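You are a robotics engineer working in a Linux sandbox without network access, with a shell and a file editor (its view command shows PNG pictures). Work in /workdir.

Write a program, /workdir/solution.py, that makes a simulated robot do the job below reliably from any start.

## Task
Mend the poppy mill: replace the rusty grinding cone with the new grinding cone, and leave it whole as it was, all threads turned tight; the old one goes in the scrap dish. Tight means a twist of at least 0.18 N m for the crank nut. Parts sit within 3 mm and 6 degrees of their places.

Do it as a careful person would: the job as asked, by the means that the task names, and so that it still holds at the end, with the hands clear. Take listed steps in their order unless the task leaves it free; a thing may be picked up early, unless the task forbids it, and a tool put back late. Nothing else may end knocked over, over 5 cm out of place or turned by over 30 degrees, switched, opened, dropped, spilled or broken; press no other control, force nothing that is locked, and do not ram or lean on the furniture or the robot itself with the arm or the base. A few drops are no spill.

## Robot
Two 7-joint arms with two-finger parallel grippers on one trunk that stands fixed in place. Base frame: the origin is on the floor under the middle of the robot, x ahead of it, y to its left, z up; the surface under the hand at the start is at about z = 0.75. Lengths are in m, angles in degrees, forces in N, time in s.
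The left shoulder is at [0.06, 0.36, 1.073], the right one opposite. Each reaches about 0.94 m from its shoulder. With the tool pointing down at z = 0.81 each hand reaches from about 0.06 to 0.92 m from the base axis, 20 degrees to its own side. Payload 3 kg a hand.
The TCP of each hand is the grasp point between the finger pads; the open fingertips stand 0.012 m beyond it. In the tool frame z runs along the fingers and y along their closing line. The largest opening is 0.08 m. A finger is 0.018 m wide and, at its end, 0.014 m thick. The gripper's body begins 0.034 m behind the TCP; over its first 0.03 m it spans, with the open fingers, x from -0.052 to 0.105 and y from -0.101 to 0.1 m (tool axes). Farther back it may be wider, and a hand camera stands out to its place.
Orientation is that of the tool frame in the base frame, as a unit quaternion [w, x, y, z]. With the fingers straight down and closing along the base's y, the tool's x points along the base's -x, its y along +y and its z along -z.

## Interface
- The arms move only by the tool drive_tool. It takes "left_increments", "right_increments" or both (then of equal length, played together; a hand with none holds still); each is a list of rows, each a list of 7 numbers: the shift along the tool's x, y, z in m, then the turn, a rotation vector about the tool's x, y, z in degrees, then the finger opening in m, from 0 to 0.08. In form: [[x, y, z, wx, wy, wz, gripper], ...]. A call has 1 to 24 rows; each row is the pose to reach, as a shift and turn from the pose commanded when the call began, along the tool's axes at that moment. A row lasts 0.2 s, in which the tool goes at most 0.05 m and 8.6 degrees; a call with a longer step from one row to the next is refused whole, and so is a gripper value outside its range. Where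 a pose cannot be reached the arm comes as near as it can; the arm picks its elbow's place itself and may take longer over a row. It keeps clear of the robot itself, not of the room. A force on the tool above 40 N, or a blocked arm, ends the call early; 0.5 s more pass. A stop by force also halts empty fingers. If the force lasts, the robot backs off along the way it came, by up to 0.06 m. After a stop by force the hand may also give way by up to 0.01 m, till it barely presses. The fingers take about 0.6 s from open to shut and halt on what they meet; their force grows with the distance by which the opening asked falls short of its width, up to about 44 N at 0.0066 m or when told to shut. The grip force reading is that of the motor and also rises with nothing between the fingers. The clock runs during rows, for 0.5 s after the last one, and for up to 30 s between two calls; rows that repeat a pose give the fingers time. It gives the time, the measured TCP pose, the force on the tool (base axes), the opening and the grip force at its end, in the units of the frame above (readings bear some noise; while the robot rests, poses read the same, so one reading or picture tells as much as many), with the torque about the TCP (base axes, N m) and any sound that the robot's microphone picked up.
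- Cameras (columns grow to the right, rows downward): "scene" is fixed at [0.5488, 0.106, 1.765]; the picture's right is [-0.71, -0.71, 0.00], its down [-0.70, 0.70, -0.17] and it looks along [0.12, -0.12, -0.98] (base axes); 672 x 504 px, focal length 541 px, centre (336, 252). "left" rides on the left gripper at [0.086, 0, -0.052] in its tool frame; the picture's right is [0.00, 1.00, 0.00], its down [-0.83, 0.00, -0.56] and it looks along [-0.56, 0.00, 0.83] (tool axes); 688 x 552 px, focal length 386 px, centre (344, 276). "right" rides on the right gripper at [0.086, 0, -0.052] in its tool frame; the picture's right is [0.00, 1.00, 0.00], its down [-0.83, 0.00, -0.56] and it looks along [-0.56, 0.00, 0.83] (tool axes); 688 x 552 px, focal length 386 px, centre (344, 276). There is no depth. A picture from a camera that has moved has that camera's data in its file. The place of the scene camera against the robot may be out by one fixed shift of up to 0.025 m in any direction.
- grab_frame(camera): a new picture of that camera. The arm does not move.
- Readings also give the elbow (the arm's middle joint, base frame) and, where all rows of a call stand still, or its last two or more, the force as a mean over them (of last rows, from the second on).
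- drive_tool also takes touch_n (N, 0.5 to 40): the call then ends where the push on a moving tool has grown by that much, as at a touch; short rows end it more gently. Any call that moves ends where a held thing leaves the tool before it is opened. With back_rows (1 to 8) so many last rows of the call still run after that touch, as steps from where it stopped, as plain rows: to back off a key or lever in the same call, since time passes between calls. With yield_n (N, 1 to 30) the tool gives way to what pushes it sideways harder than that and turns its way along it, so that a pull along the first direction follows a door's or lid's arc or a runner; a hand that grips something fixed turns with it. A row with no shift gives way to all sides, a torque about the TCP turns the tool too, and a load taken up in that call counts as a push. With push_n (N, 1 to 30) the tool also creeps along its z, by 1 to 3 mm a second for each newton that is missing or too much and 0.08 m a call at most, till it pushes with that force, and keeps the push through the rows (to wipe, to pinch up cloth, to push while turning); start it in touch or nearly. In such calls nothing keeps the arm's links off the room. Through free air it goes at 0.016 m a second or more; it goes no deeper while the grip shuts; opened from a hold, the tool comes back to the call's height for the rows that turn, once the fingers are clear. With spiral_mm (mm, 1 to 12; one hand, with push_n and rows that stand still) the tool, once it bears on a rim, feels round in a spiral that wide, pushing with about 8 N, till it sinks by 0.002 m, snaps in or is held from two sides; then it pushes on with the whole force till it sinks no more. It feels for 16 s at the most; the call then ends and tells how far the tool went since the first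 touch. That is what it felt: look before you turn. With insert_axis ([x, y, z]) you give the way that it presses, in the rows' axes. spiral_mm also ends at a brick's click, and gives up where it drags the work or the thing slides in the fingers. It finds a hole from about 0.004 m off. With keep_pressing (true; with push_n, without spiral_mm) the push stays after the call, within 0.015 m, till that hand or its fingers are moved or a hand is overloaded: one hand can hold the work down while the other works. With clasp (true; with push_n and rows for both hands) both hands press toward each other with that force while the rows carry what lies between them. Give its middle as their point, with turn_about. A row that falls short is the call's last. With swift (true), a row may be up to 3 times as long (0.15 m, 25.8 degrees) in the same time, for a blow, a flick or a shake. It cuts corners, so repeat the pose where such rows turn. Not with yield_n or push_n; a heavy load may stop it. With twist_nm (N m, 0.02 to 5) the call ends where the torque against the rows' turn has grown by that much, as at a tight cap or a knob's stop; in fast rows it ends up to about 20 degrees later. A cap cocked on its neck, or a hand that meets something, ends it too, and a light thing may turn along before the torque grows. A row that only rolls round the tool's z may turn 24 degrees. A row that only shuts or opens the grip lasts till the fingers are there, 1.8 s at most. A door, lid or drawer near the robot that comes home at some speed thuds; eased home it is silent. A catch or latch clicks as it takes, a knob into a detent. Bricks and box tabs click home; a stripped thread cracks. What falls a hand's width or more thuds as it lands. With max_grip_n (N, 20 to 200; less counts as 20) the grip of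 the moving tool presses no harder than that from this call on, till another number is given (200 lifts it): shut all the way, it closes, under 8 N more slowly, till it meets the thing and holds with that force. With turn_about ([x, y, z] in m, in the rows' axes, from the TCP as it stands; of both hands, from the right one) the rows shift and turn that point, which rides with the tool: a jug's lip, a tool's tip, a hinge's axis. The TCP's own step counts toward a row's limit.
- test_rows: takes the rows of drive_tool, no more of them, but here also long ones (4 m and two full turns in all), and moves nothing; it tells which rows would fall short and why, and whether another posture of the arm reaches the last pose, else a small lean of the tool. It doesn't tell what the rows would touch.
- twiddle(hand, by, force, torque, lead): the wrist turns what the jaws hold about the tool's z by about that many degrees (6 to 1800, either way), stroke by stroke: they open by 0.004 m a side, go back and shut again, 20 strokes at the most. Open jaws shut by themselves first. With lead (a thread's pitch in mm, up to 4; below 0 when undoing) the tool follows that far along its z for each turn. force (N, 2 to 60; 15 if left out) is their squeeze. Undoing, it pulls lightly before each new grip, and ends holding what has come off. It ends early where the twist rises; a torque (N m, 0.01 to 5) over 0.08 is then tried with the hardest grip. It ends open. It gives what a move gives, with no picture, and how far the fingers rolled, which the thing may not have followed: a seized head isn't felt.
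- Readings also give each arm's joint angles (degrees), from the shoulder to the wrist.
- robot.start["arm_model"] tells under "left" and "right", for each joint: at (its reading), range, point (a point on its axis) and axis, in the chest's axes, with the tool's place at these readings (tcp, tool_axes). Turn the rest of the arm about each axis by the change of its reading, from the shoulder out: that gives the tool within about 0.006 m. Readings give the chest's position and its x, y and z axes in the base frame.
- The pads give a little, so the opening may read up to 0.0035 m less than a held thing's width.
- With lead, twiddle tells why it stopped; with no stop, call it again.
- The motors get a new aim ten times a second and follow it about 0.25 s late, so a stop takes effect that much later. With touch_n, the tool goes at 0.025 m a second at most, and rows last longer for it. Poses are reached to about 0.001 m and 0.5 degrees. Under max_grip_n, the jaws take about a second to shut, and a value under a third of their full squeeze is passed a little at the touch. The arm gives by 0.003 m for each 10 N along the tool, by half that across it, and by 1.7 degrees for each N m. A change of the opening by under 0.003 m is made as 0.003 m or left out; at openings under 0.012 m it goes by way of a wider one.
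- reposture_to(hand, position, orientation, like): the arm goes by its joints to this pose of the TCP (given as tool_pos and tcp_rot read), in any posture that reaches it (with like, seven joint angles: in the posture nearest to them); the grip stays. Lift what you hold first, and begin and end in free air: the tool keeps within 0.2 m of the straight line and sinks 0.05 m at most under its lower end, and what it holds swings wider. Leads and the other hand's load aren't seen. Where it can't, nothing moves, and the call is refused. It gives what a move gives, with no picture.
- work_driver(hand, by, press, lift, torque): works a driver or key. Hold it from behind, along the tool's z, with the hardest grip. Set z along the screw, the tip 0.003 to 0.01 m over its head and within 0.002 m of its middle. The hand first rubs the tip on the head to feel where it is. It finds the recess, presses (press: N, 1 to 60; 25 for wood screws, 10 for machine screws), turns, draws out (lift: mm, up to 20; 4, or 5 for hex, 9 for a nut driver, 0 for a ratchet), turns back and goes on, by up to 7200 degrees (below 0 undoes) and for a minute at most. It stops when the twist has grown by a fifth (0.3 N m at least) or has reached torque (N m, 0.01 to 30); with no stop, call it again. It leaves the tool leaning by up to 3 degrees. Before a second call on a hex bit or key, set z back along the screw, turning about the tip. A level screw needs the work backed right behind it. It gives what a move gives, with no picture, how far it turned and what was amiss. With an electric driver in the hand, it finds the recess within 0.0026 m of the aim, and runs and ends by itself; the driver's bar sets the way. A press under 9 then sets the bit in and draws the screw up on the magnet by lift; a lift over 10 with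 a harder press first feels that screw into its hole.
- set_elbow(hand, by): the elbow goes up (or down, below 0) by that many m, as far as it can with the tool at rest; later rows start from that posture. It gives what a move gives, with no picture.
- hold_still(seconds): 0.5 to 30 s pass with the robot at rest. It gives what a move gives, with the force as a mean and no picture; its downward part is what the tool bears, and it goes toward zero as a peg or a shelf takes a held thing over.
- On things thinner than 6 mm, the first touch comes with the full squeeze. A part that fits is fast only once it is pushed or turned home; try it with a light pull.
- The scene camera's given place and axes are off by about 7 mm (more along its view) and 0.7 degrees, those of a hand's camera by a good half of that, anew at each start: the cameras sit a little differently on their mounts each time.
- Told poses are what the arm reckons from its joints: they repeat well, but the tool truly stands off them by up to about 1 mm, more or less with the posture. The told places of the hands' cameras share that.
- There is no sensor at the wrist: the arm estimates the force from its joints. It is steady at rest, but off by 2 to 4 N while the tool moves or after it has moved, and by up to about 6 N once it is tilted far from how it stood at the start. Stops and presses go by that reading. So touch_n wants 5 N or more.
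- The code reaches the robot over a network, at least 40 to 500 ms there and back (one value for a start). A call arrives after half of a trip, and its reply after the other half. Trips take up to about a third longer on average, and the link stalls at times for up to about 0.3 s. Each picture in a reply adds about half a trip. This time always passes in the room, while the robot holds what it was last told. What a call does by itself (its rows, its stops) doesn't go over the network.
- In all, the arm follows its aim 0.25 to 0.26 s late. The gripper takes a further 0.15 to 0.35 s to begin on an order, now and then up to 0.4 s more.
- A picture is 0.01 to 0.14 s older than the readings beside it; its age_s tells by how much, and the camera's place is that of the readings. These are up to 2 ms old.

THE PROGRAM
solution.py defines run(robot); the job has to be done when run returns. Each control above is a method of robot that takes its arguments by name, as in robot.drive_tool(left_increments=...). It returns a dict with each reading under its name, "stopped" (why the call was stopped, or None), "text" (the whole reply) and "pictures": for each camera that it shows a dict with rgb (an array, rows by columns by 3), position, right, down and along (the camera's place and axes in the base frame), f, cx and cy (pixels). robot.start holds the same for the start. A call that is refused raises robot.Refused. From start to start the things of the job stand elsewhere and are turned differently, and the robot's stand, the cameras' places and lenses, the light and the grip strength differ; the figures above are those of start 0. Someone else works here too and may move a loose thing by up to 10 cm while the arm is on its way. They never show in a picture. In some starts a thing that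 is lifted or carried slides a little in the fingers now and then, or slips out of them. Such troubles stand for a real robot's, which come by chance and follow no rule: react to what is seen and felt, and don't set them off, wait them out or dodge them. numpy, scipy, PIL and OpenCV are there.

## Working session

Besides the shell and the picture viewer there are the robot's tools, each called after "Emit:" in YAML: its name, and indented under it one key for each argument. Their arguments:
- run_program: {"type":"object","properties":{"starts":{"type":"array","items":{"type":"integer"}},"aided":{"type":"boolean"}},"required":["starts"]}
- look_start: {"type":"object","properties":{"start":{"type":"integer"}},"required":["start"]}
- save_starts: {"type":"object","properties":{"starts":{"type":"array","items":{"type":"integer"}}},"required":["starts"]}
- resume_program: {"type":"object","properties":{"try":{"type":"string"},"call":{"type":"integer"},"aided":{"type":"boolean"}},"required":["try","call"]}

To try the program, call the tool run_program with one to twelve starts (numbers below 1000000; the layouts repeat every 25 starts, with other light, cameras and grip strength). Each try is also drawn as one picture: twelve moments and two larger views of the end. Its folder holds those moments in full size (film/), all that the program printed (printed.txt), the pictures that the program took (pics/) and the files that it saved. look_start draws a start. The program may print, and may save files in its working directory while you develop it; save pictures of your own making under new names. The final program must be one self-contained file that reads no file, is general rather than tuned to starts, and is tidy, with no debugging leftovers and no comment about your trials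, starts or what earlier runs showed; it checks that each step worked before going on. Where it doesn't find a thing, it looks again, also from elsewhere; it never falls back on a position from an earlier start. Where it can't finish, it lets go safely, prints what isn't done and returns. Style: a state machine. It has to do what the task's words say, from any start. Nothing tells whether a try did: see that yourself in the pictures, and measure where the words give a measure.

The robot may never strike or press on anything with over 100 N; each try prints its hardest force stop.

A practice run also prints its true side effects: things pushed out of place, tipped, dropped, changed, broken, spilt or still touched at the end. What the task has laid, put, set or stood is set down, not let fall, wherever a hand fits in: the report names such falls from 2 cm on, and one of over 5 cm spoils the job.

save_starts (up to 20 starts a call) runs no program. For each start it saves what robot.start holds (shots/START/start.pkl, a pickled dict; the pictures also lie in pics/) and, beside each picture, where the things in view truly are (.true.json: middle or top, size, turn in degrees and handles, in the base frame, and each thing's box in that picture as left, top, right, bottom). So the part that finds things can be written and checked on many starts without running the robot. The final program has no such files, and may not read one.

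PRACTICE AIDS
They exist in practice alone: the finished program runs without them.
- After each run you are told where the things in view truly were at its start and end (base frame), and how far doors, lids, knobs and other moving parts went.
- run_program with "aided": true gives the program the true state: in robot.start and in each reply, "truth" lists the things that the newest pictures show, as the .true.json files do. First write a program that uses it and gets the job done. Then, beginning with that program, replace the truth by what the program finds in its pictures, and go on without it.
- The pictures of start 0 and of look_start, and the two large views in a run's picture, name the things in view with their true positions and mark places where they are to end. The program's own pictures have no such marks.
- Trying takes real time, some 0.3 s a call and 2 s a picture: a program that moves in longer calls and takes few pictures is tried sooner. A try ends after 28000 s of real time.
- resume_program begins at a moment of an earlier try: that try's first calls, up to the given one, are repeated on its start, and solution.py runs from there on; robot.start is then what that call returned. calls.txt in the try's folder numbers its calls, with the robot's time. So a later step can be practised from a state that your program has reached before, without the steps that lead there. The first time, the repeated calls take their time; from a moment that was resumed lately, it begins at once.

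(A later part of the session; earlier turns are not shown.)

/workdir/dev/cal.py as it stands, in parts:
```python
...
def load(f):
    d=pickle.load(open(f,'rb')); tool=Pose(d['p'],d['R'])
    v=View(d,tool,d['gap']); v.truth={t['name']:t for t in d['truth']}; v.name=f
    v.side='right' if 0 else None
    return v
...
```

```bash
cd /workdir/dev; cat src/10_geom.py src/20_shape.py src/30_view.py
```

```text
import cv2
import numpy as np
from scipy.spatial.transform import Rotation

MM = 0.001
UP = np.array([0.0, 0.0, 1.0])


# ---------------------------------------------------------------- geometry

def vec(*values):
    return np.array(values, float)


def unit(v):
    return v / max(np.linalg.norm(v), 1e-12)


def wrap(degrees, period=360.0):
    return (degrees + period / 2) % period - period / 2


def turn(rotvec):
    """Rotation matrix of a rotation vector in degrees."""
    return cv2.Rodrigues(np.radians(np.asarray(rotvec, float)))[0]


def turn_of(matrix):
    return Rotation.from_matrix(matrix).as_rotvec(degrees=True)


def about_z(degrees):
    return turn([0, 0, degrees])


def swing(a, b):
    """The shortest rotation that takes the unit vector a to b."""
    axis = np.cross(a, b)
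    angle = np.degrees(np.arctan2(np.linalg.norm(axis), a @ b))
    if np.linalg.norm(axis) < 1e-9:
        axis = np.cross(a, [0.36, 0.8, 0.48])
    return turn(unit(axis) * angle)


class Pose:
    def __init__(self, p=(0, 0, 0), R=None):
        self.p = np.array(p, float)
        self.R = np.eye(3) if R is None else np.array(R, float)

    def __matmul__(self, other):
        return Pose(self.p + self.R @ other.p, self.R @ other.R)

    def __call__(self, points):
        return np.asarray(points, float) @ self.R.T + self.p

    def inverse(self):
        return Pose(-self.R.T @ self.p, self.R.T)

    def shifted(self, by):
        return Pose(self.p + by, self.R)

    def raised(self, by):
        return self.shifted(UP * by)

    def nudged(self, step):
        """Shifted (m) and turned (degrees) along and about its own axes."""
        return self @ Pose(step[:3], turn(step[3:6]))

    @property
    def yaw(self):
        return float(np.degrees(np.arctan2(self.R[1, 0], self.R[0, 0])))

    @property
    def tilt(self):
        return float(np.degrees(np.arccos(np.clip(abs(self.R[2, 2]), 0, 1))))


# ---------------------------------------------------------------- shapes

class Shape:
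    """A rigid thing as the cameras see it: its edges, and convex solids that hide edges."""

    def __init__(self):
        self.points = np.zeros((0, 3))
        self.tangents = np.zeros((0, 3))
        self.weights = np.zeros(0)
        self.rounds = []
        self.solids = []

    def edges(self, points, tangents, weight):
        self.points = np.vstack([self.points, points])
        self.tangents = np.vstack([self.tangents, np.broadcast_to(tangents, np.shape(points))])
        self.weights = np.append(self.weights, np.full(len(points), float(weight)))
        return self

    def circle(self, r, z, n, at=(0, 0), arc=(0, 360), weight=1):
        a = np.radians(arc[0] + (np.arange(n) + 0.5) * (arc[1] - arc[0]) / n)
        points = np.c_[at[0] + r * np.cos(a), at[1] + r * np.sin(a), np.full(n, z)] * MM
        return self.edges(points, np.c_[-np.sin(a), np.cos(a), np.zeros(n)], weight)

    def line(self, a, b, n, weight=1):
        a, b = vec(*a) * MM, vec(*b) * MM
        return self.edges(a + np.outer((np.arange(n) + 0.5) / n, b - a), unit(b - a), weight)

    def rectangle(self, half_x, half_y, z, n, corner=4, weight=1):
        for s in (-1, 1):
            self.line((corner - half_x, s * half_y, z), (half_x - corner, s * half_y, z), n, weight)
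            self.line((s * half_x, corner - half_y, z), (s * half_x, half_y - corner, z), n, weight)
        return self

    def round(self, r0, z0, r1, z1, n=0, at=(0, 0), weight=1):
        """A solid of revolution, with n points on each side of its outline."""
        r0, z0, r1, z1, at = r0 * MM, z0 * MM, r1 * MM, z1 * MM, vec(*at) * MM
        slope = (r1 - r0) / (z1 - z0)
        a = np.radians(np.arange(0, 360, 22.5))
        sides = np.c_[np.cos(a), np.sin(a), np.full(len(a), -slope)]
        reach = 0.98 * r0 - slope * z0 + sides[:, :2] @ at
        self.solids.append((np.vstack([sides, UP, -UP]), np.r_[reach, z1, -z0]))
        if n:
            self.rounds.append((r0, z0, r1, z1, n, at, weight))
        return self

    def box(self, low, high):
        self.solids.append((np.vstack([np.eye(3), -np.eye(3)]), np.r_[vec(*high), -vec(*low)] * MM))
        return self

    def hides(self, points, eye):
        hidden = np.zeros(len(points), bool)
        for normals, offsets in self.solids:
            room = offsets - 0.3 * MM - points @ normals.T
            rate = (eye - points) @ normals.T
            t = room / np.where(np.abs(rate) < 1e-12, 1e-12, rate)
            enter = np.where(rate < 0, t, 0).max(axis=1)
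            leave = np.where(rate >= 0, t, 1).min(axis=1)
            hidden |= np.maximum(enter, 0) < np.minimum(leave, 1)
        return hidden

    def outline(self, eye):
        """Edge points, tangents, weights and visibility for an eye in the shape's own frame."""
        points, tangents, weights = [self.points], [self.tangents], [self.weights]
        for r0, z0, r1, z1, n, at, weight in self.rounds:
            slope = (r1 - r0) / (z1 - z0)
            away = eye[:2] - at
            cosine = (r0 + slope * (eye[2] - z0)) / max(np.linalg.norm(away), 1e-9)
            for s in (-1, 1):
                a = np.arctan2(away[1], away[0]) + s * np.arccos(np.clip(cosine, -1, 1))
                out = vec(np.cos(a), np.sin(a))
                low, high = np.r_[at + r0 * out, z0], np.r_[at + r1 * out, z1]
                points.append(low + np.outer((np.arange(n) + 0.5) / n, high - low))
                tangents.append(np.tile(unit(high - low), (n, 1)))
                weights.append(np.full(n, weight if abs(cosine) < 0.9 else 0.0))
        points, weights = np.vstack(points), np.concatenate(weights)
        return points, np.vstack(tangents), weights, (weights > 0) & ~self.hides(points, eye)


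# ---------------------------------------------------------------- pictures

def sample(image, uv):
    """Bilinear look-up at pixel places of shape (rows, columns, 2)."""
    return cv2.remap(image, uv.astype(np.float32), None, cv2.INTER_LINEAR, borderMode=cv2.BORDER_REPLICATE)


class View:
    """One picture with its camera, and the things known to block its sight."""

    def __init__(self, picture, tool=None, gap=0.0):
        self.rgb = np.asarray(picture["rgb"], np.float32)
        self.smooth = cv2.GaussianBlur(self.rgb, (0, 0), 0.7)
        u, _, v = np.linalg.svd(np.c_[picture["right"], picture["down"], picture["along"]])
        self.told = self.camera = Pose(picture["position"], u @ v)
        self.f = float(picture["f"])
        self.centre = vec(picture["cx"] - 0.5, picture["cy"] - 0.5)
        self.size = vec(self.rgb.shape[1], self.rgb.shape[0])
        self.tool, self.gap = tool, gap
        self.blockers = [] if tool is None else [(finger_shape(gap), tool)]
        self.fields = {}

    def project(self, points, camera=None):
        camera = camera or self.camera
        q = (points - camera.p) @ camera.R
        return self.centre + self.f * q[..., :2] / np.maximum(q[..., 2:], 1e-3)

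    def ground(self, uv, z):
        """Where the rays of these pixels meet the level plane at height z."""
        xy = (np.asarray(uv, float) - self.centre) / self.f
        rays = np.concatenate([xy, np.ones(xy.shape[:-1] + (1,))], axis=-1) @ self.camera.R.T
        return self.camera.p + rays * (z - self.camera.p[2]) / rays[..., 2:]

    def inside(self, uv, margin=3):
        return ((uv >= margin) & (uv < self.size - 1 - margin)).all(axis=-1)

    def sees(self, points, others=()):
        seen = self.inside(self.project(points))
        for shape, pose in self.blockers + list(others):
            back = pose.inverse()
            seen &= ~shape.hides(back(points), back(self.camera.p))
        return seen

    def normals(self, points, tangents):
        along = self.project(points + 0.1 * MM * tangents) - self.project(points)
        along /= np.maximum(np.linalg.norm(along, axis=1, keepdims=True), 1e-9)
        return np.c_[-along[:, 1], along[:, 0]]

    def field(self, blur):
        """Edge direction at each pixel as (cos, sin) of twice its angle, fading where the edge is faint."""
        if blur not in self.fields:
            image = np.log(cv2.GaussianBlur(self.rgb, (0, 0), 1.0) + 40)
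            gx, gy = (cv2.Sobel(image, -1, *d, scale=0.125) for d in ((1, 0), (0, 1)))
            xx, yy, xy = (gx * gx).mean(axis=2), (gy * gy).mean(axis=2), (gx * gy).mean(axis=2)
            field = np.dstack([xx - yy, 2 * xy]) / (xx + yy + 0.012 ** 2)[..., None]
            self.fields[blur] = cv2.GaussianBlur(field, (0, 0), blur) if blur else field
        return self.fields[blur]

    def agreement(self, uv, normals, blur=0):
        """From -1 to 1 for each place: how well the picture shows an edge with that normal there."""
        field = sample(self.field(blur), uv)
        return (field[..., 0] * (normals[:, 0] ** 2 - normals[:, 1] ** 2)
                + field[..., 1] * 2 * normals[:, 0] * normals[:, 1])

    def edge_offsets(self, uv, normals, reach):
        """Distance along each normal to the likeliest edge within reach, and how clear that edge is."""
        steps = np.arange(-reach - 1, reach + 1.01, 0.5)
        line = uv[:, None] + steps[None, :, None] * normals[:, None]
        side = np.c_[-normals[:, 1], normals[:, 0]][:, None]
        profile = sum(sample(self.smooth, line + k * side) for k in (-1.2, 0, 1.2)) / 3
        slope = np.linalg.norm(profile[:, 2:] - profile[:, :-2], axis=2)
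        contrast = slope / (profile[:, 1:-1].mean(axis=2) + 40)
        middle = slope[:, 1:-1]
        peak = (middle >= slope[:, :-2]) & (middle > slope[:, 2:])
        clear = contrast[:, 1:-1] / (contrast[:, 1:-1] + 0.06)
        merit = peak * clear * np.exp(-0.5 * (steps[2:-2] / (0.8 * reach)) ** 2)
        rows, best = np.arange(len(uv)), merit.argmax(axis=1)
        a, b, c = (slope[rows, best + k] for k in range(3))
        fraction = np.clip(0.5 * (a - c) / np.minimum(a - 2 * b + c, -1e-6), -0.5, 0.5)
        return steps[2:-2][best] + 0.5 * fraction, (peak * clear)[rows, best] ** 2

    def colour(self, points):
        uv = self.project(points)
        return np.median(sample(self.smooth, uv[None])[0], axis=0)


def visible_edges(view, shape, pose, others=()):
    """The edges of a shape that the view can show: own-frame points, pixels, pixel normals, weights."""
    points, tangents, weights, seen = shape.outline(pose.inverse()(view.camera.p))
    seen &= view.sees(pose(points), others)
    points, tangents = points[seen], tangents[seen]
    return points, view.project(pose(points)), view.normals(pose(points), tangents @ pose.R.T), weights[seen]
```

```bash
cd /workdir/dev; cat cal.py lib0.py mont.py
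```

```text
import pickle,glob,sys,numpy as np,cv2,json
for f in ['10_geom','20_shape','30_view']: exec(open(f'/workdir/dev/src/{f}.py').read())
np.set_printoptions(precision=2,suppress=True,linewidth=200)
D=dict(ro=54.7,ri=51.,zr=105.,zl=101.,bx=75.,by=73.,bz=10.,kx=60.,ky=60.,kz=60.,
       bw=11.,bl=67.,bt=114.,bh=4.2,pin=62.,
       nr=13.8,nh=4.,nt=144.,nb=132.,
       fx=9.,ft=12.,fb=-5.,fd1=9.2,fd1b=9.2,fd2=8.2,fd2b=8.2,ff=-5.,
       cr=9.,ch=4.3,ct=44.,cs=12.,cz=22.,cb=21.,cbz=1.,
       hr=11.,hh=4.7,ht=14.,aw=6.,az=9.,kr=11.5,kp=84.,kt=42.,ktr=7.5,k0=16.,k1=36.)
def finger_shape(gap,D=D):
    s=Shape()
    for k in (-1,1):
        y=lambda d:k*(gap/2/MM+d)
        s.line((D['fx'],y(1.5),D['ft']),(D['fx'],y(8.5),D['ft']),8)
        s.line((D['fx'],y(D['fd1']),-3.5),(D['fx'],y(D['fd1b']),10.5),10)
        s.line((7.5,y(D['fd2']),D['fb']),(-7.5,y(D['fd2b']),D['fb']),10)
        s.line((-9,y(1.5),D['ff']),(-9,y(7),D['ff']),8)
        lo,hi=sorted((y(-0.5),y(14)));s.box((-9,lo,-4.5),(8.9,hi,11.8))
        lo,hi=sorted((y(9.5),y(30)));s.box((-9,lo,-34),(8.9,hi,-4))
    return s
def mill(D):
    s=Shape()
    s.circle(D['ro'],D['zr'],60).circle(D['ri'],D['zr'],60).circle(D['ro'],D['zl'],60)
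    s.rectangle(D['bx'],D['by'],D['bz'],14,8).rectangle(D['kx'],D['ky'],D['kz'],14,8)
    s.round(D['ro'],D['zl'],D['ro'],D['zr']).round(22,72,52,101).box((-59,-59,10),(59,59,59.5)).box((-8,-75,97),(8,75,105))
    for k in(-1,1): s.line((k*D['bw'],-66,D['bt']),(k*D['bw'],66,D['bt']),24)
    s.circle(D['bw'],D['bt'],10,(0,D['bl']),(0,180)).circle(D['bh'],D['bt'],12,(0,D['pin']))
    s.box((-11,-70,105),(11,70,113.8)).round(11,105,11,113.8,at=(0,67)).round(11,105,11,113.8,at=(0,-67))
    s.round(11,114,11,128).box((-7,-90,118),(7,0,124)).round(12,124,12,156,at=(0,-84))
    s.circle(D['nr'],D['nt'],36).circle(D['nh'],D['nt'],16).round(D['nr'],D['nb'],D['nr'],D['nt'])
    return s
def cone(D):
    s=Shape()
    s.circle(D['cr'],D['ct'],32).circle(D['ch'],D['ct'],20).round(D['cr'],D['cz'],D['cr'],D['ct'],10)
    s.circle(D['cs'],D['cz'],24).circle(D['cb'],D['cbz'],40).round(D['cb'],D['cbz'],D['cs'],D['cz'])
    return s
def nut(D):
    return Shape().circle(D['nr'],D['nt']-128,36).circle(D['nh'],D['nt']-128,16).round(D['nr'],D['nb']-128,D['nr'],D['nt']-128,5).circle(D['nr'],D['nb']-128,36)
def bridge(D):
    s=Shape(); z=D['bt']-105
    for k in(-1,1):
        s.line((-66,k*D['bw'],z),(66,k*D['bw'],z),24).circle(D['bw'],z,10,(k*D['bl'],0),(-90,90) if k>0 else (90,270)).circle(D['bh'],z,12,(k*D['pin'],0))
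    return s.circle(D['bh'],z,12)
def crank(D):
    s=Shape().circle(D['hr'],D['ht'],32).circle(D['hh'],D['ht'],16).round(D['hr'],0,D['hr'],D['ht'],5).circle(D['hr'],0,24)
    for k in(-1,1): s.line((12,k*D['aw'],D['az']),(72,k*D['aw'],D['az']),16)
    s.round(D['kr'],D['k0'],D['kr'],D['k1'],8,(D['kp'],0)).circle(D['ktr'],D['kt'],16,(D['kp'],0)).round(D['kr'],D['k1'],D['ktr'],D['kt'],3,(D['kp'],0))
    return s
def load(f):
    d=pickle.load(open(f,'rb')); tool=Pose(d['p'],d['R'])
    v=View(d,tool,d['gap']); v.truth={t['name']:t for t in d['truth']}; v.name=f
    v.side='right' if 0 else None
    return v
def draw(v,items,sc=2,crop=None):
    im=cv2.resize(np.clip(v.rgb,0,255).astype(np.uint8)[:,:,::-1].copy(),None,fx=sc,fy=sc,interpolation=cv2.INTER_CUBIC)
    for uv in items:
        for p in uv: cv2.circle(im,(int(round((p[0]+.5)*sc-.5)),int(round((p[1]+.5)*sc-.5))),1,(0,255,0),-1)
    if crop: im=im[crop[1]*sc:crop[3]*sc,crop[0]*sc:crop[2]*sc]
    return im
if __name__=='__main__':
    ms=[]
    for s in range(25):
        st=pickle.load(open(f'../shots/{s}/start.pkl','rb'))
        for h in('left','right'):
            q=st[h+'_tcp_rot']; tool=Pose(st[h+'_tool_pos'],Rotation.from_quat([*q[1:],q[0]]).as_matrix())
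            m=tool.inverse()@View(st['pictures'][h]).told; ms.append(np.r_[m.p*1e3,m.R[:,2]*100,m.R[:,0]*100,st['pictures'][h]['f']])
    print(np.mean(ms,0),np.std(ms,0))
    v=load('../runs/009_start2/m1.pkl'); v.blockers=[]
    a=draw(v,[visible_edges(v,mill(D),Pose([.765,.02,.762]))[1],visible_edges(v,finger_shape(v.gap),v.tool)[1]])
    cv2.imwrite('m1.png',a)
import numpy as np, cv2, pickle
from scipy.spatial.transform import Rotation as Rot

DOWN = np.array([[-1., 0, 0], [0, 1, 0], [0, 0, -1]])
def rz(a): return Rot.from_euler('z', a, degrees=True).as_matrix()
def ry(a): return Rot.from_euler('y', a, degrees=True).as_matrix()
def rx(a): return Rot.from_euler('x', a, degrees=True).as_matrix()
def qmat(q): return Rot.from_quat([q[1], q[2], q[3], q[0]]).as_matrix()
def down(yaw=0, pitch=0): return rz(yaw) @ ry(pitch) @ DOWN
np.set_printoptions(precision=4, suppress=True)
def rv(w): return Rot.from_rotvec(w, degrees=True).as_matrix()
class Arm:
    def __init__(s, robot, side, g=None):
        s.r = robot; s.side = side; s.take(robot.start); s.g = min(0.08, s.gap) if g is None else g; s.sync()
    def sync(s): s.cp = s.p.copy(); s.cR = s.R.copy()
    def take(s, o):
        s.o = o; s.p = np.array(o[s.side + '_tool_pos']); s.R = qmat(o[s.side + '_tcp_rot'])
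        s.f = np.array(o[s.side + '_contact_force']); s.t = np.array(o[s.side + '_wrist_torque'])
        s.gap = o[s.side + '_finger_gap']; s.gf = o[s.side + '_grasp_force']; s.q = o[s.side + '_joint angles']
        return o
    def log(s, tag=''):
        e = Rot.from_matrix(s.R @ DOWN.T).as_euler('xyz', degrees=True)
        de = Rot.from_matrix(s.R @ s.cR.T).as_rotvec(degrees=True)
        extra = [l for l in s.o['text'].split('\n') if not l.startswith(('left_','right_','chest','clock','stopped')) and 'joints allow' not in l]
        print(f"[{s.o['clock']:.1f}] {tag}: p{s.p} e{np.round(e,1)} dp{np.round(1e3*(s.p-s.cp),1)} de{np.round(de,1)} f{s.f} t{s.t} gap {s.gap} gf {s.gf} q4,7 {s.q[3]},{s.q[6]} {s.o['stopped'] or ''} {extra or ''}")
    def drive(s, rows, **kw):
        o = s.take(s.r.drive_tool(**{s.side + '_increments': [[float(v) for v in r] for r in rows]}, **kw))
        r = rows[-1]; p0 = s.cp; R0 = s.cR; s.cp = s.cp + s.cR @ np.array(r[:3]); s.cR = s.cR @ rv(r[3:6]); s.g = r[6]
        if o['stopped'] and "row's line" in o['stopped'] and np.linalg.norm(r[3:6]) < 1e-3:
            u = s.cp - p0; u /= np.linalg.norm(u); s.cp = p0 + u * ((s.p - p0) @ u)
        elif o['stopped'] or 'out of reach' in o['text'] or 'push_n' in kw or 'yield_n' in kw: s.sync()
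        return o
    def move(s, p=None, R=None, g=None, step=0.045, astep=8.4, hold=0, **kw):
        p = s.cp if p is None else np.array(p, float); R = s.cR if R is None else R
        if g is not None: s.g = g
        while True:
            d = s.cR.T @ (p - s.cp); w = Rot.from_matrix(s.cR.T @ R).as_rotvec(degrees=True)
            n = max(1, int(np.ceil(max(np.linalg.norm(d) / step, np.linalg.norm(w) / astep))))
            m = min(n, 24 - hold)
            rows = [list(d * k / n) + list(w * k / n) + [s.g] for k in range(1, m + 1)]
            rows += [rows[-1]] * hold
            o = s.drive(rows, **kw)
            if m == n or o['stopped']: return o
    def roll(s, ccw, rise=0, g=None, astep=23.9, **kw):
        rows = []
        if g is not None: s.g = g; rows.append([0, 0, 0, 0, 0, 0, g])
        n = int(np.ceil(abs(ccw) / astep))
        rows += [[0, 0, -rise * k / n, 0, 0, -ccw * k / n, s.g] for k in range(1, n + 1)]
        return s.drive(rows, **kw)
    def grip(s, g, **kw):
        s.g = g; return s.drive([[0, 0, 0, 0, 0, 0, g]], **kw)
    def snap(s, name, cam=None):
        cam = cam or s.side
        o = s.r.grab_frame(camera=cam); pic = o['pictures'][cam]
        cv2.imwrite(f'{name}.png', np.asarray(pic['rgb'])[:, :, ::-1])
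        d = dict(pic); d['p'] = s.p; d['R'] = s.R; d['truth'] = o.get('truth'); d['gap'] = s.gap
        pickle.dump(d, open(f'{name}.pkl', 'wb'))
        s.T = truth(o) if o.get('truth') else {}
        return pic
    def tr(s, *names):
        for n in names:
            t = s.T.get(n); print('       ', n, t and (t['centre'], t['yaw'], t['tilt']))
def truth(o):
    return {x['name']: x for x in o['truth']}
import sys,cv2,numpy as np
out=sys.argv[1]; cols=int(sys.argv[2]); sc=float(sys.argv[3])
ims=[]
for f in sys.argv[4:]:
    crop=None
    if '@' in f:
        f,c=f.split('@'); crop=[int(v) for v in c.split(',')]
    im=cv2.imread(f)
    if crop: im=im[crop[1]:crop[3],crop[0]:crop[2]]
    im=cv2.resize(im,None,fx=sc,fy=sc,interpolation=cv2.INTER_CUBIC if sc>1 else cv2.INTER_AREA)
    cv2.putText(im,'/'.join(f.split('/')[-2:])[-34:],(3,14),0,0.45,(0,255,0),1)
    ims.append(im)
h=max(i.shape[0] for i in ims); w=max(i.shape[1] for i in ims)
ims=[cv2.copyMakeBorder(i,0,h-i.shape[0],0,w-i.shape[1],cv2.BORDER_CONSTANT) for i in ims]
while len(ims)%cols: ims.append(np.zeros_like(ims[0]))
cv2.imwrite(out,np.vstack([np.hstack(ims[i:i+cols]) for i in range(0,len(ims),cols)]))
```

```bash
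cd /workdir; ls runs/009_start2 runs/006_start0 runs/005_start0 runs/007_start0 | tr '\n' ' '; python3 dev/mont.py dev/m1.png 3 0.8 runs/009_start2/{s1,m0,m1,m2,m3,m4,k0,k10,k2}.png
```

```text
runs/005_start0: c0.pkl c0.png c1.pkl c1.png c2.pkl c2.png c3.pkl c3.png calls.txt film film.png n3.pkl n3.png n4.pkl n4.png pics printed.txt solution.py u0.pkl u0.png u4.pkl u4.png u7.pkl u7.png  runs/006_start0: b0.pkl b0.png b1.pkl b1.png b2.pkl b2.png b3.pkl b3.png b4.pkl b4.png b5.pkl b5.png c4.pkl c4.png c5.pkl c5.png calls.txt e0.pkl e0.png e1.pkl e1.png e2.pkl e2.png e2s.pkl e2s.png film film.png pics printed.txt r0.pkl r0.png r1.pkl r1.png r2.pkl r2.png r3.pkl r3.png r4.pkl r4.png r5.pkl r5.png solution.py  runs/007_start0: calls.txt film film.png k0.pkl k0.png k1.pkl k1.png k10.pkl k10.png k11.pkl k11.png k12.pkl k12.png k2.pkl k2.png k3.pkl k3.png k4.pkl k4.png k5.pkl k5.png k6.pkl k6.png k7.pkl k7.png k8.pkl k8.png k9.pkl k9.png pics printed.txt solution.py v0.pkl v0.png v1.pkl v1.png v2.pkl v2.png v3.pkl v3.png v4.pkl v4.png  runs/009_start2: calls.txt film film.png k0.pkl k0.png k10.pkl k10.png k2.pkl k2.png k3.pkl k3.png k4.pkl k4.png k5.pkl k5.png k6.pkl k6.png m0.pkl m0.png m1.pkl m1.png m2.pkl m2.png m3.pkl m3.png m4.pkl m4.png pics printed.txt s0.pkl s0.png s1.pkl s1.png solution.py 
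```

View /workdir/dev/m1.png

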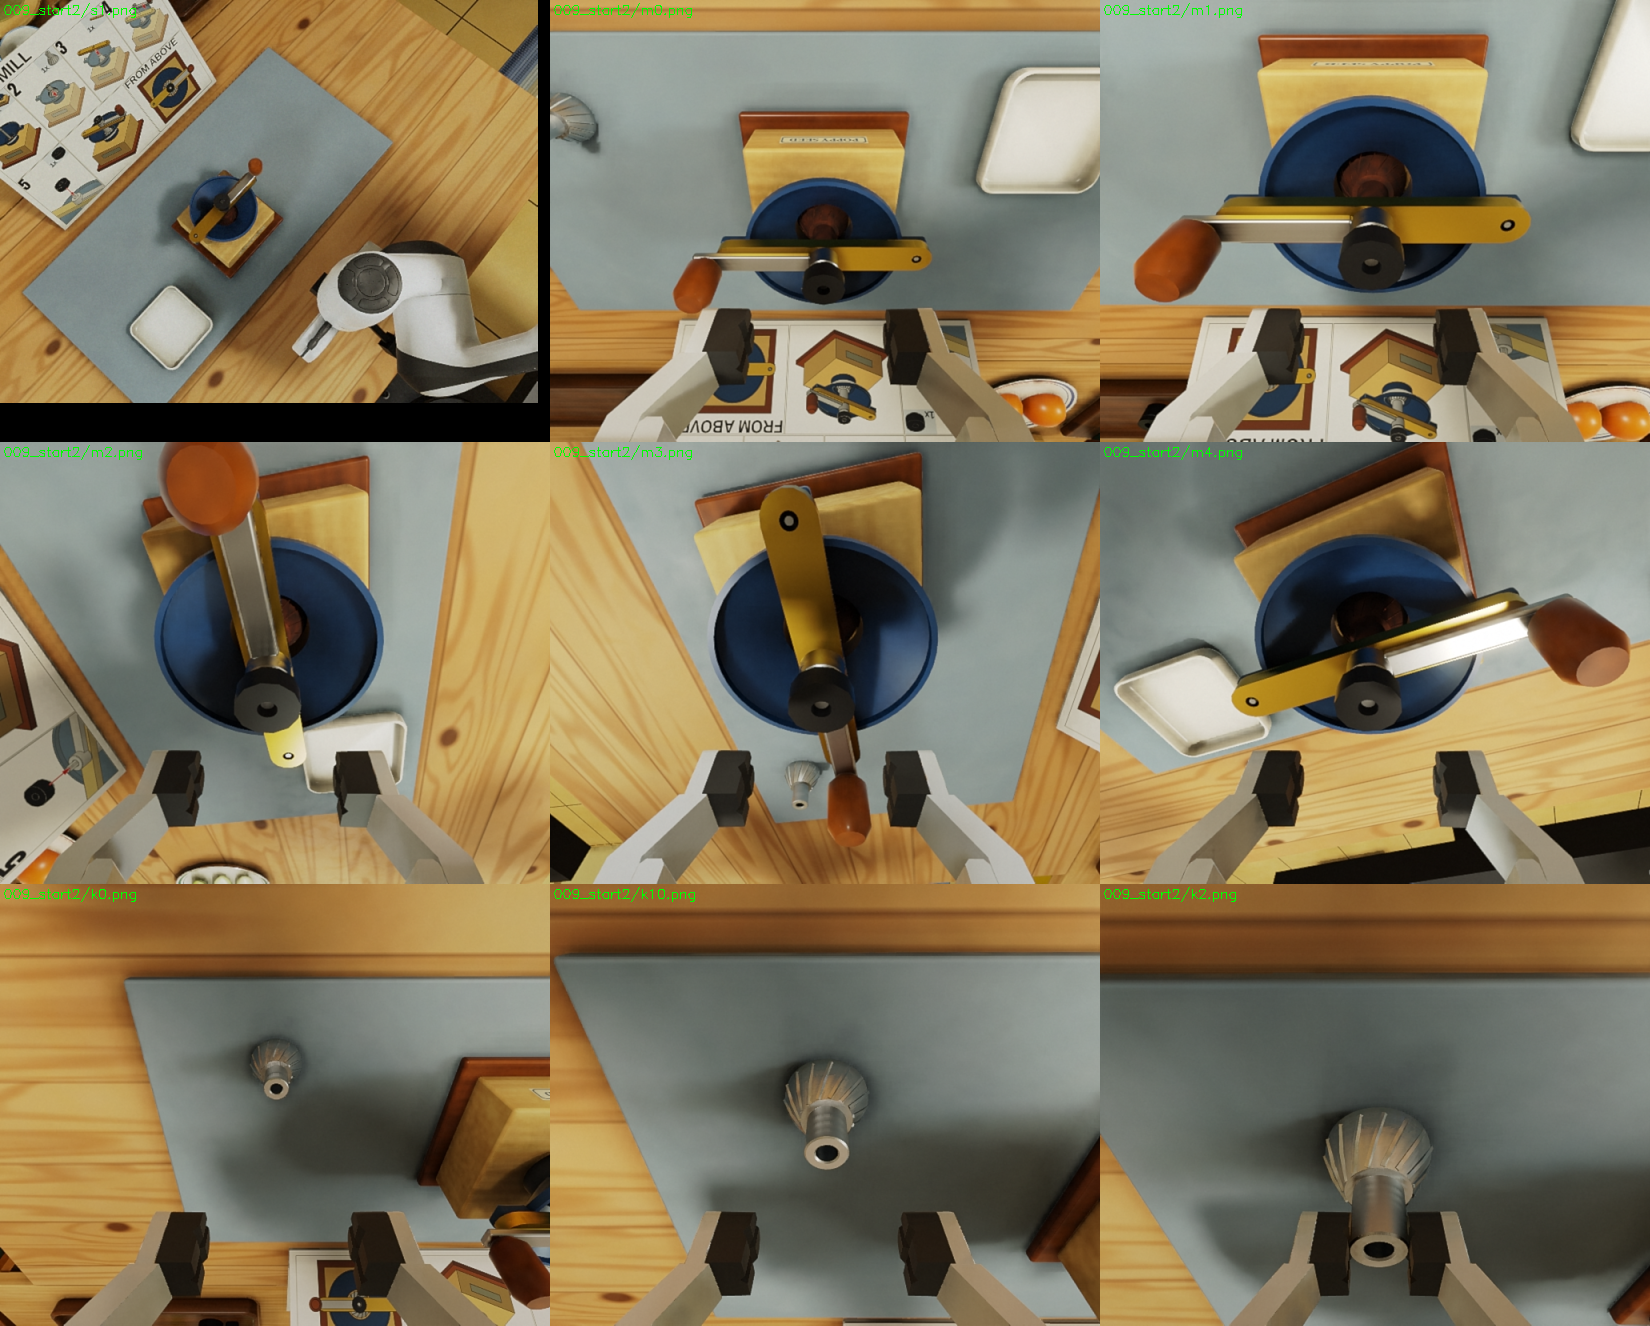

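```bash
cd /workdir; python3 dev/mont.py dev/m1.png 4 0.65 runs/005_start0/{n3,n4,c0,c1,c2,c3}.png runs/006_start0/{c4,c5,b0,b1,b2,b3,b4,b5,r0,r1}.png; python3 dev/mont.py dev/m2.png 4 0.65 runs/006_start0/{r2,r3,r4,r5,e0,e1,e2,e2s}.png runs/007_start0/{k3,k4,k5,k6,k7,k8,k9,k10}.png
```

```text
(no output)
```

View /workdir/dev/m1.png

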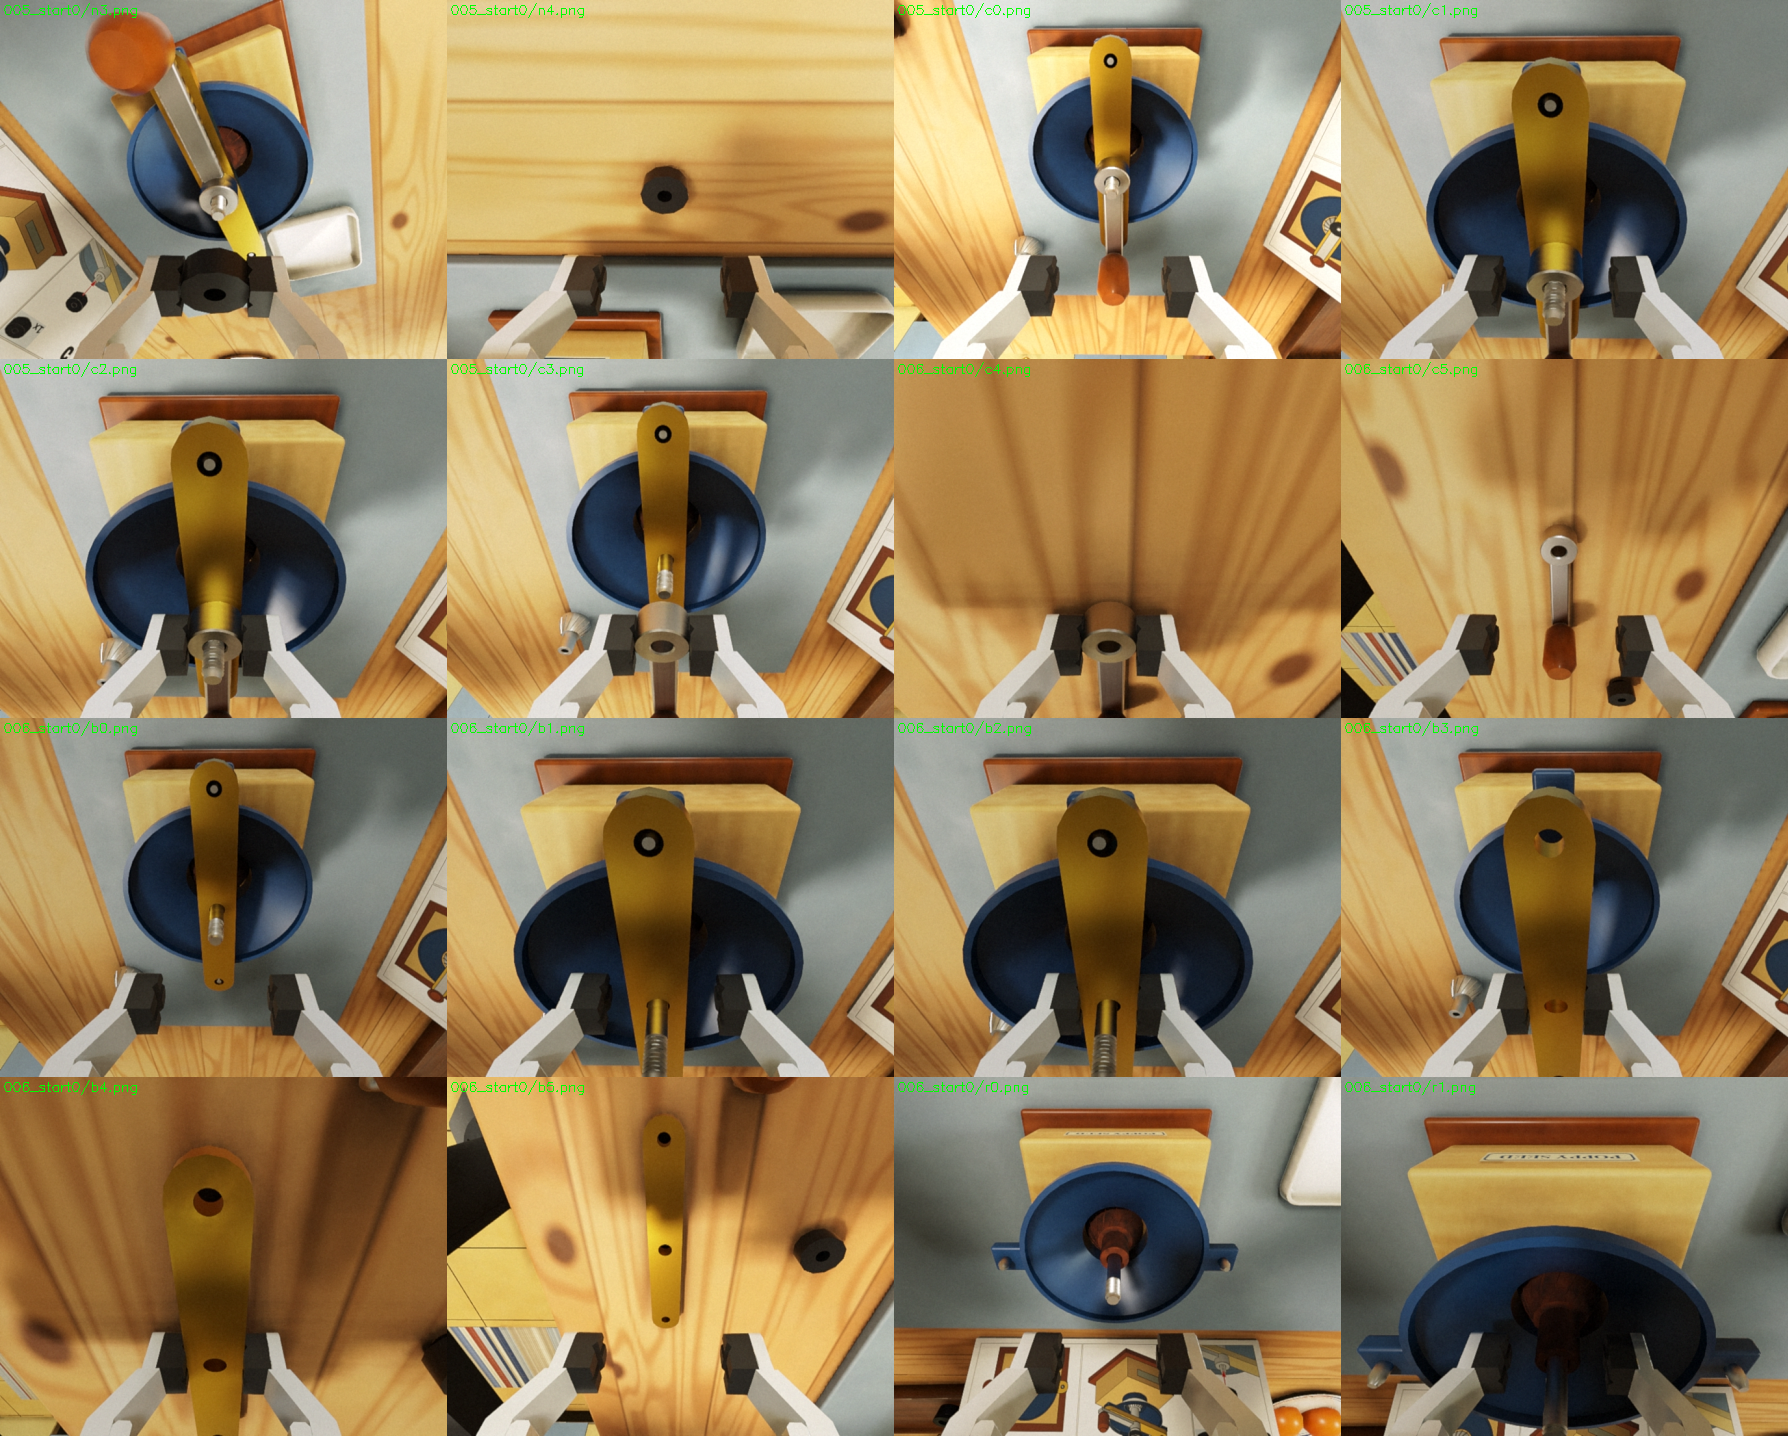

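View /workdir/dev/m2.png

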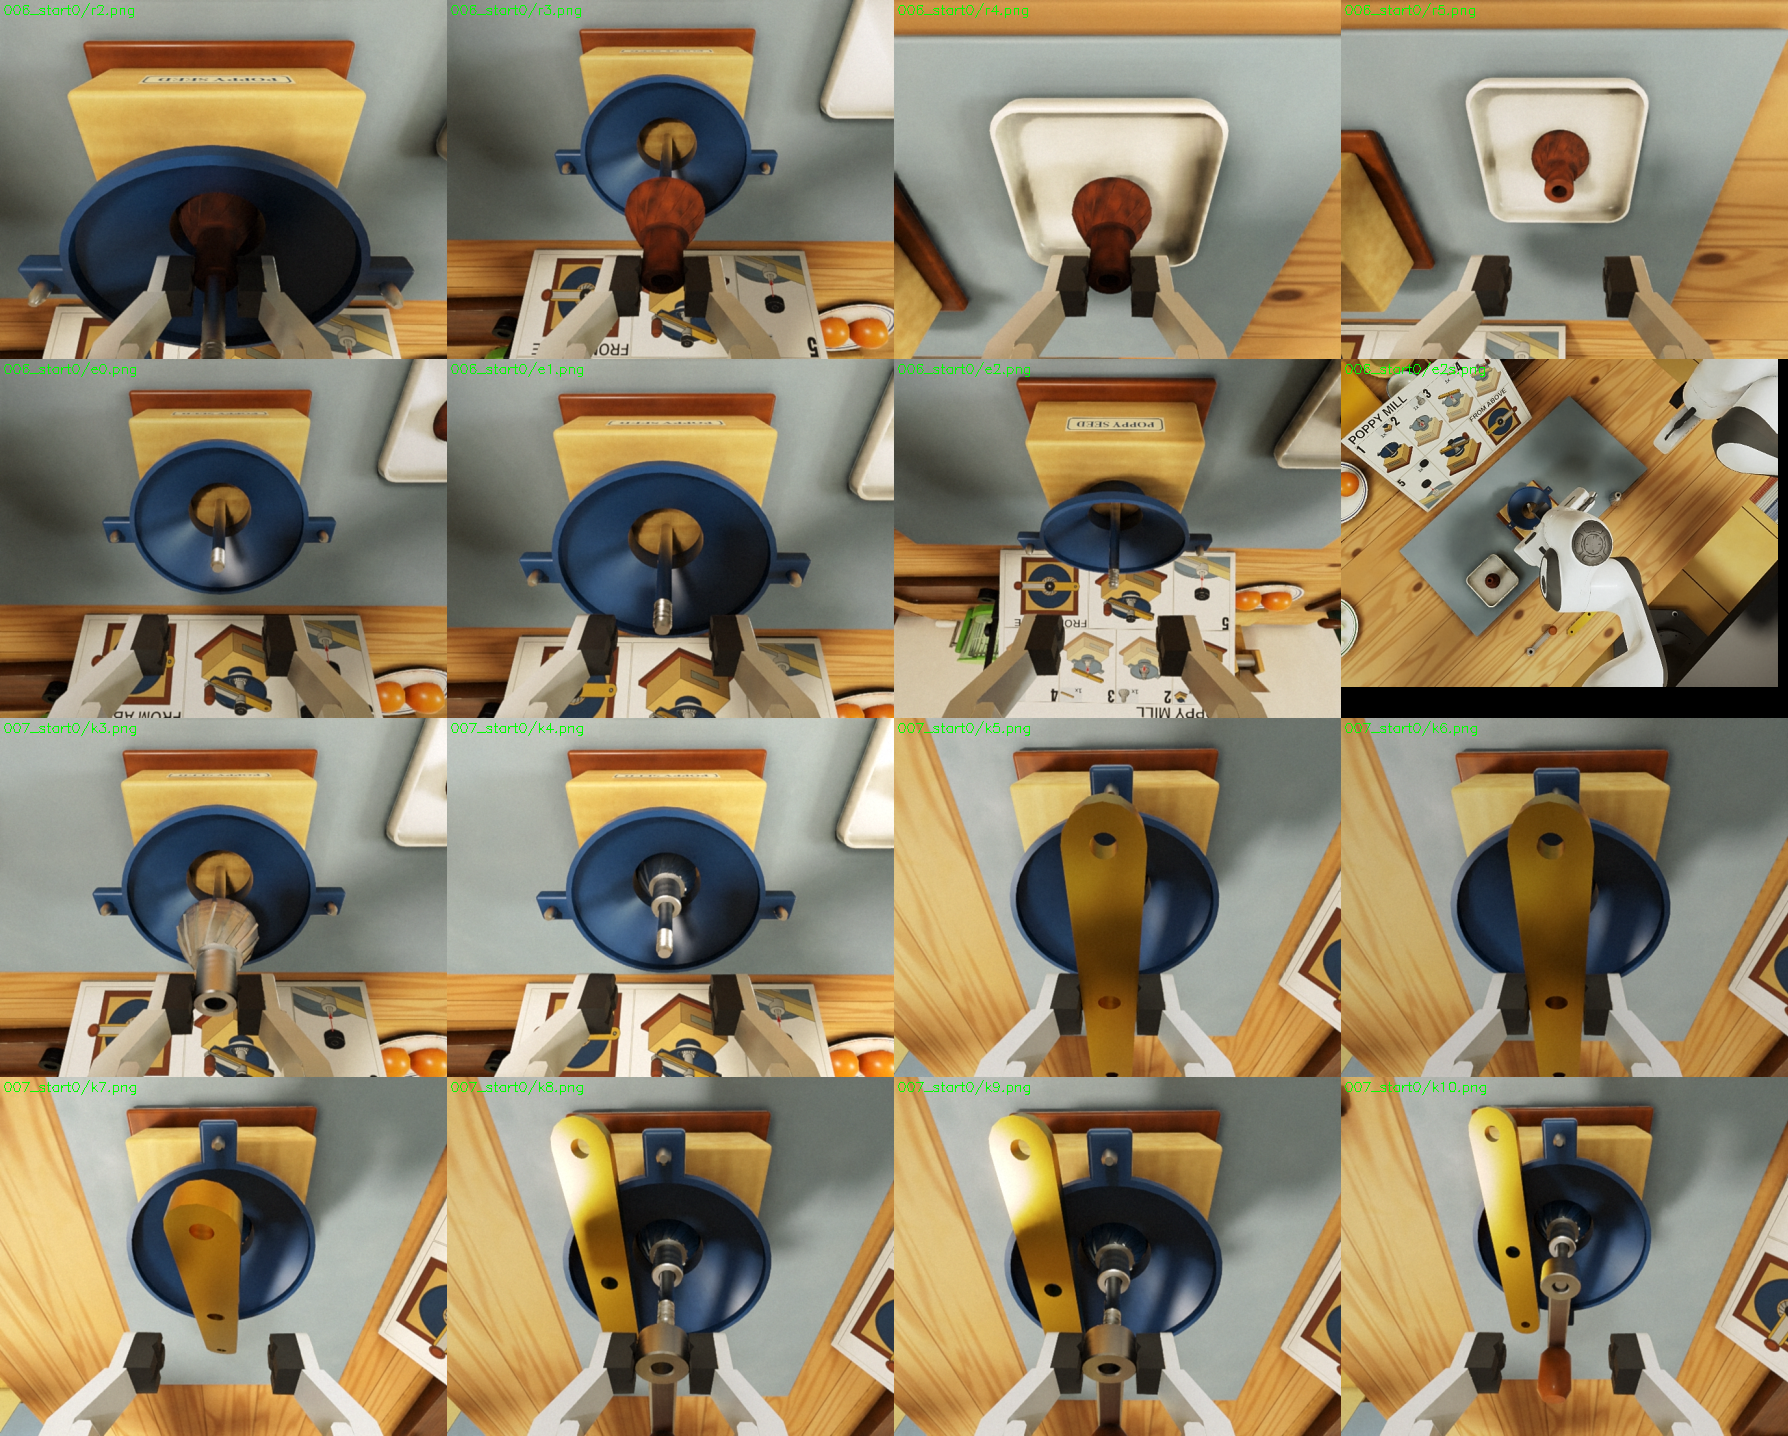

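```bash
cd /workdir; python3 dev/mont.py dev/m1.png 2 2.6 runs/009_start2/m2.png@150,360,540,520 runs/009_start3/m1.png@150,360,540,520 runs/009_start7/m3.png@150,360,540,520 runs/009_start8/k10.png@150,360,540,520 runs/009_start2/k4.png@150,340,540,500 runs/005_start0/n3.png@150,350,540,510 runs/005_start0/c3.png@150,350,540,510 runs/006_start0/b3.png@150,360,540,520; python3 - <<'E'
import pickle
d=pickle.load(open('/workdir/runs/006_start0/b3.pkl','rb'))
for t in d['truth']: print(t)
print({k:v for k,v in d.items() if k not in('rgb','truth')})
E
```

```text
{'name': 'grinding cone', 'centre': [0.633, -0.185, 0.784], 'size': [0.044, 0.044, 0.044], 'yaw': 134.0, 'tilt': 0, 'foot_top_z': [0.762, 0.806]}
{'name': 'bearing bridge', 'centre': [0.767, 0.021, 0.919], 'size': [0.156, 0.022, 0.009], 'yaw': -90.0, 'tilt': 0, 'foot_top_z': [0.914, 0.923]}
{'name': 'mill crank', 'centre': [0.501, 0.24, 0.771], 'size': [0.105, 0.023, 0.042], 'yaw': -90.0, 'tilt': 0, 'foot_top_z': [0.75, 0.792]}
{'name': 'crank nut', 'centre': [0.559, 0.1, 0.758], 'size': [0.028, 0.028, 0.016], 'yaw': 113.0, 'tilt': 0, 'foot_top_z': [0.75, 0.766]}
{'name': 'rusty grinding cone', 'centre': [0.765, 0.02, 0.844], 'size': [0.044, 0.044, 0.044], 'yaw': -90.0, 'tilt': 0, 'foot_top_z': [0.822, 0.866]}
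{'name': 'dish', 'top': [0.71, 0.225, 0.766], 'size': [0.104, 0.104], 'yaw': -90.0}
{'name': 'poppy mill', 'centre': [0.765, 0.02, 0.832], 'size': [0.152, 0.15, 0.14], 'yaw': -90.0, 'tilt': 0, 'foot_top_z': [0.762, 0.902]}
{'name': 'mill work board', 'centre': [0.795, 0.02, 0.756], 'size': [0.68, 0.33, 0.012], 'yaw': -90.0, 'tilt': 0, 'foot_top_z': [0.75, 0.762]}
{'name': 'scrap dish', 'centre': [0.71, 0.225, 0.771], 'size': [0.11, 0.11, 0.018], 'yaw': -90.0, 'tilt': 0, 'foot_top_z': [0.762, 0.78]}
{'name': 'mill leaflet', 'centre': [1.085, 0.02, 0.883], 'size': [0.42, 0.193, 0.265], 'yaw': -90.0, 'tilt': 0, 'foot_top_z': [0.75, 1.015]}
{'position': array([0.7671, 0.1071, 0.9762]), 'right': array([ 1.0e+00, -9.0e-04, -2.3e-03]), 'down': array([ 6.000e-04, -8.277e-01,  5.613e-01]), 'along': array([-0.0023, -0.5613, -0.8277]), 'f': 386.4, 'cx': 344.0, 'cy': 276.0, 'age_s': 0.024, 'p': array([0.7665, 0.0202, 0.924 ]), 'R': array([[ 0.00141442,  0.999998  , -0.00141243],
       [ 0.999998  , -0.00141243,  0.00141442],
       [ 0.00141243, -0.00141442, -0.999998  ]]), 'gap': 0.0217}
```

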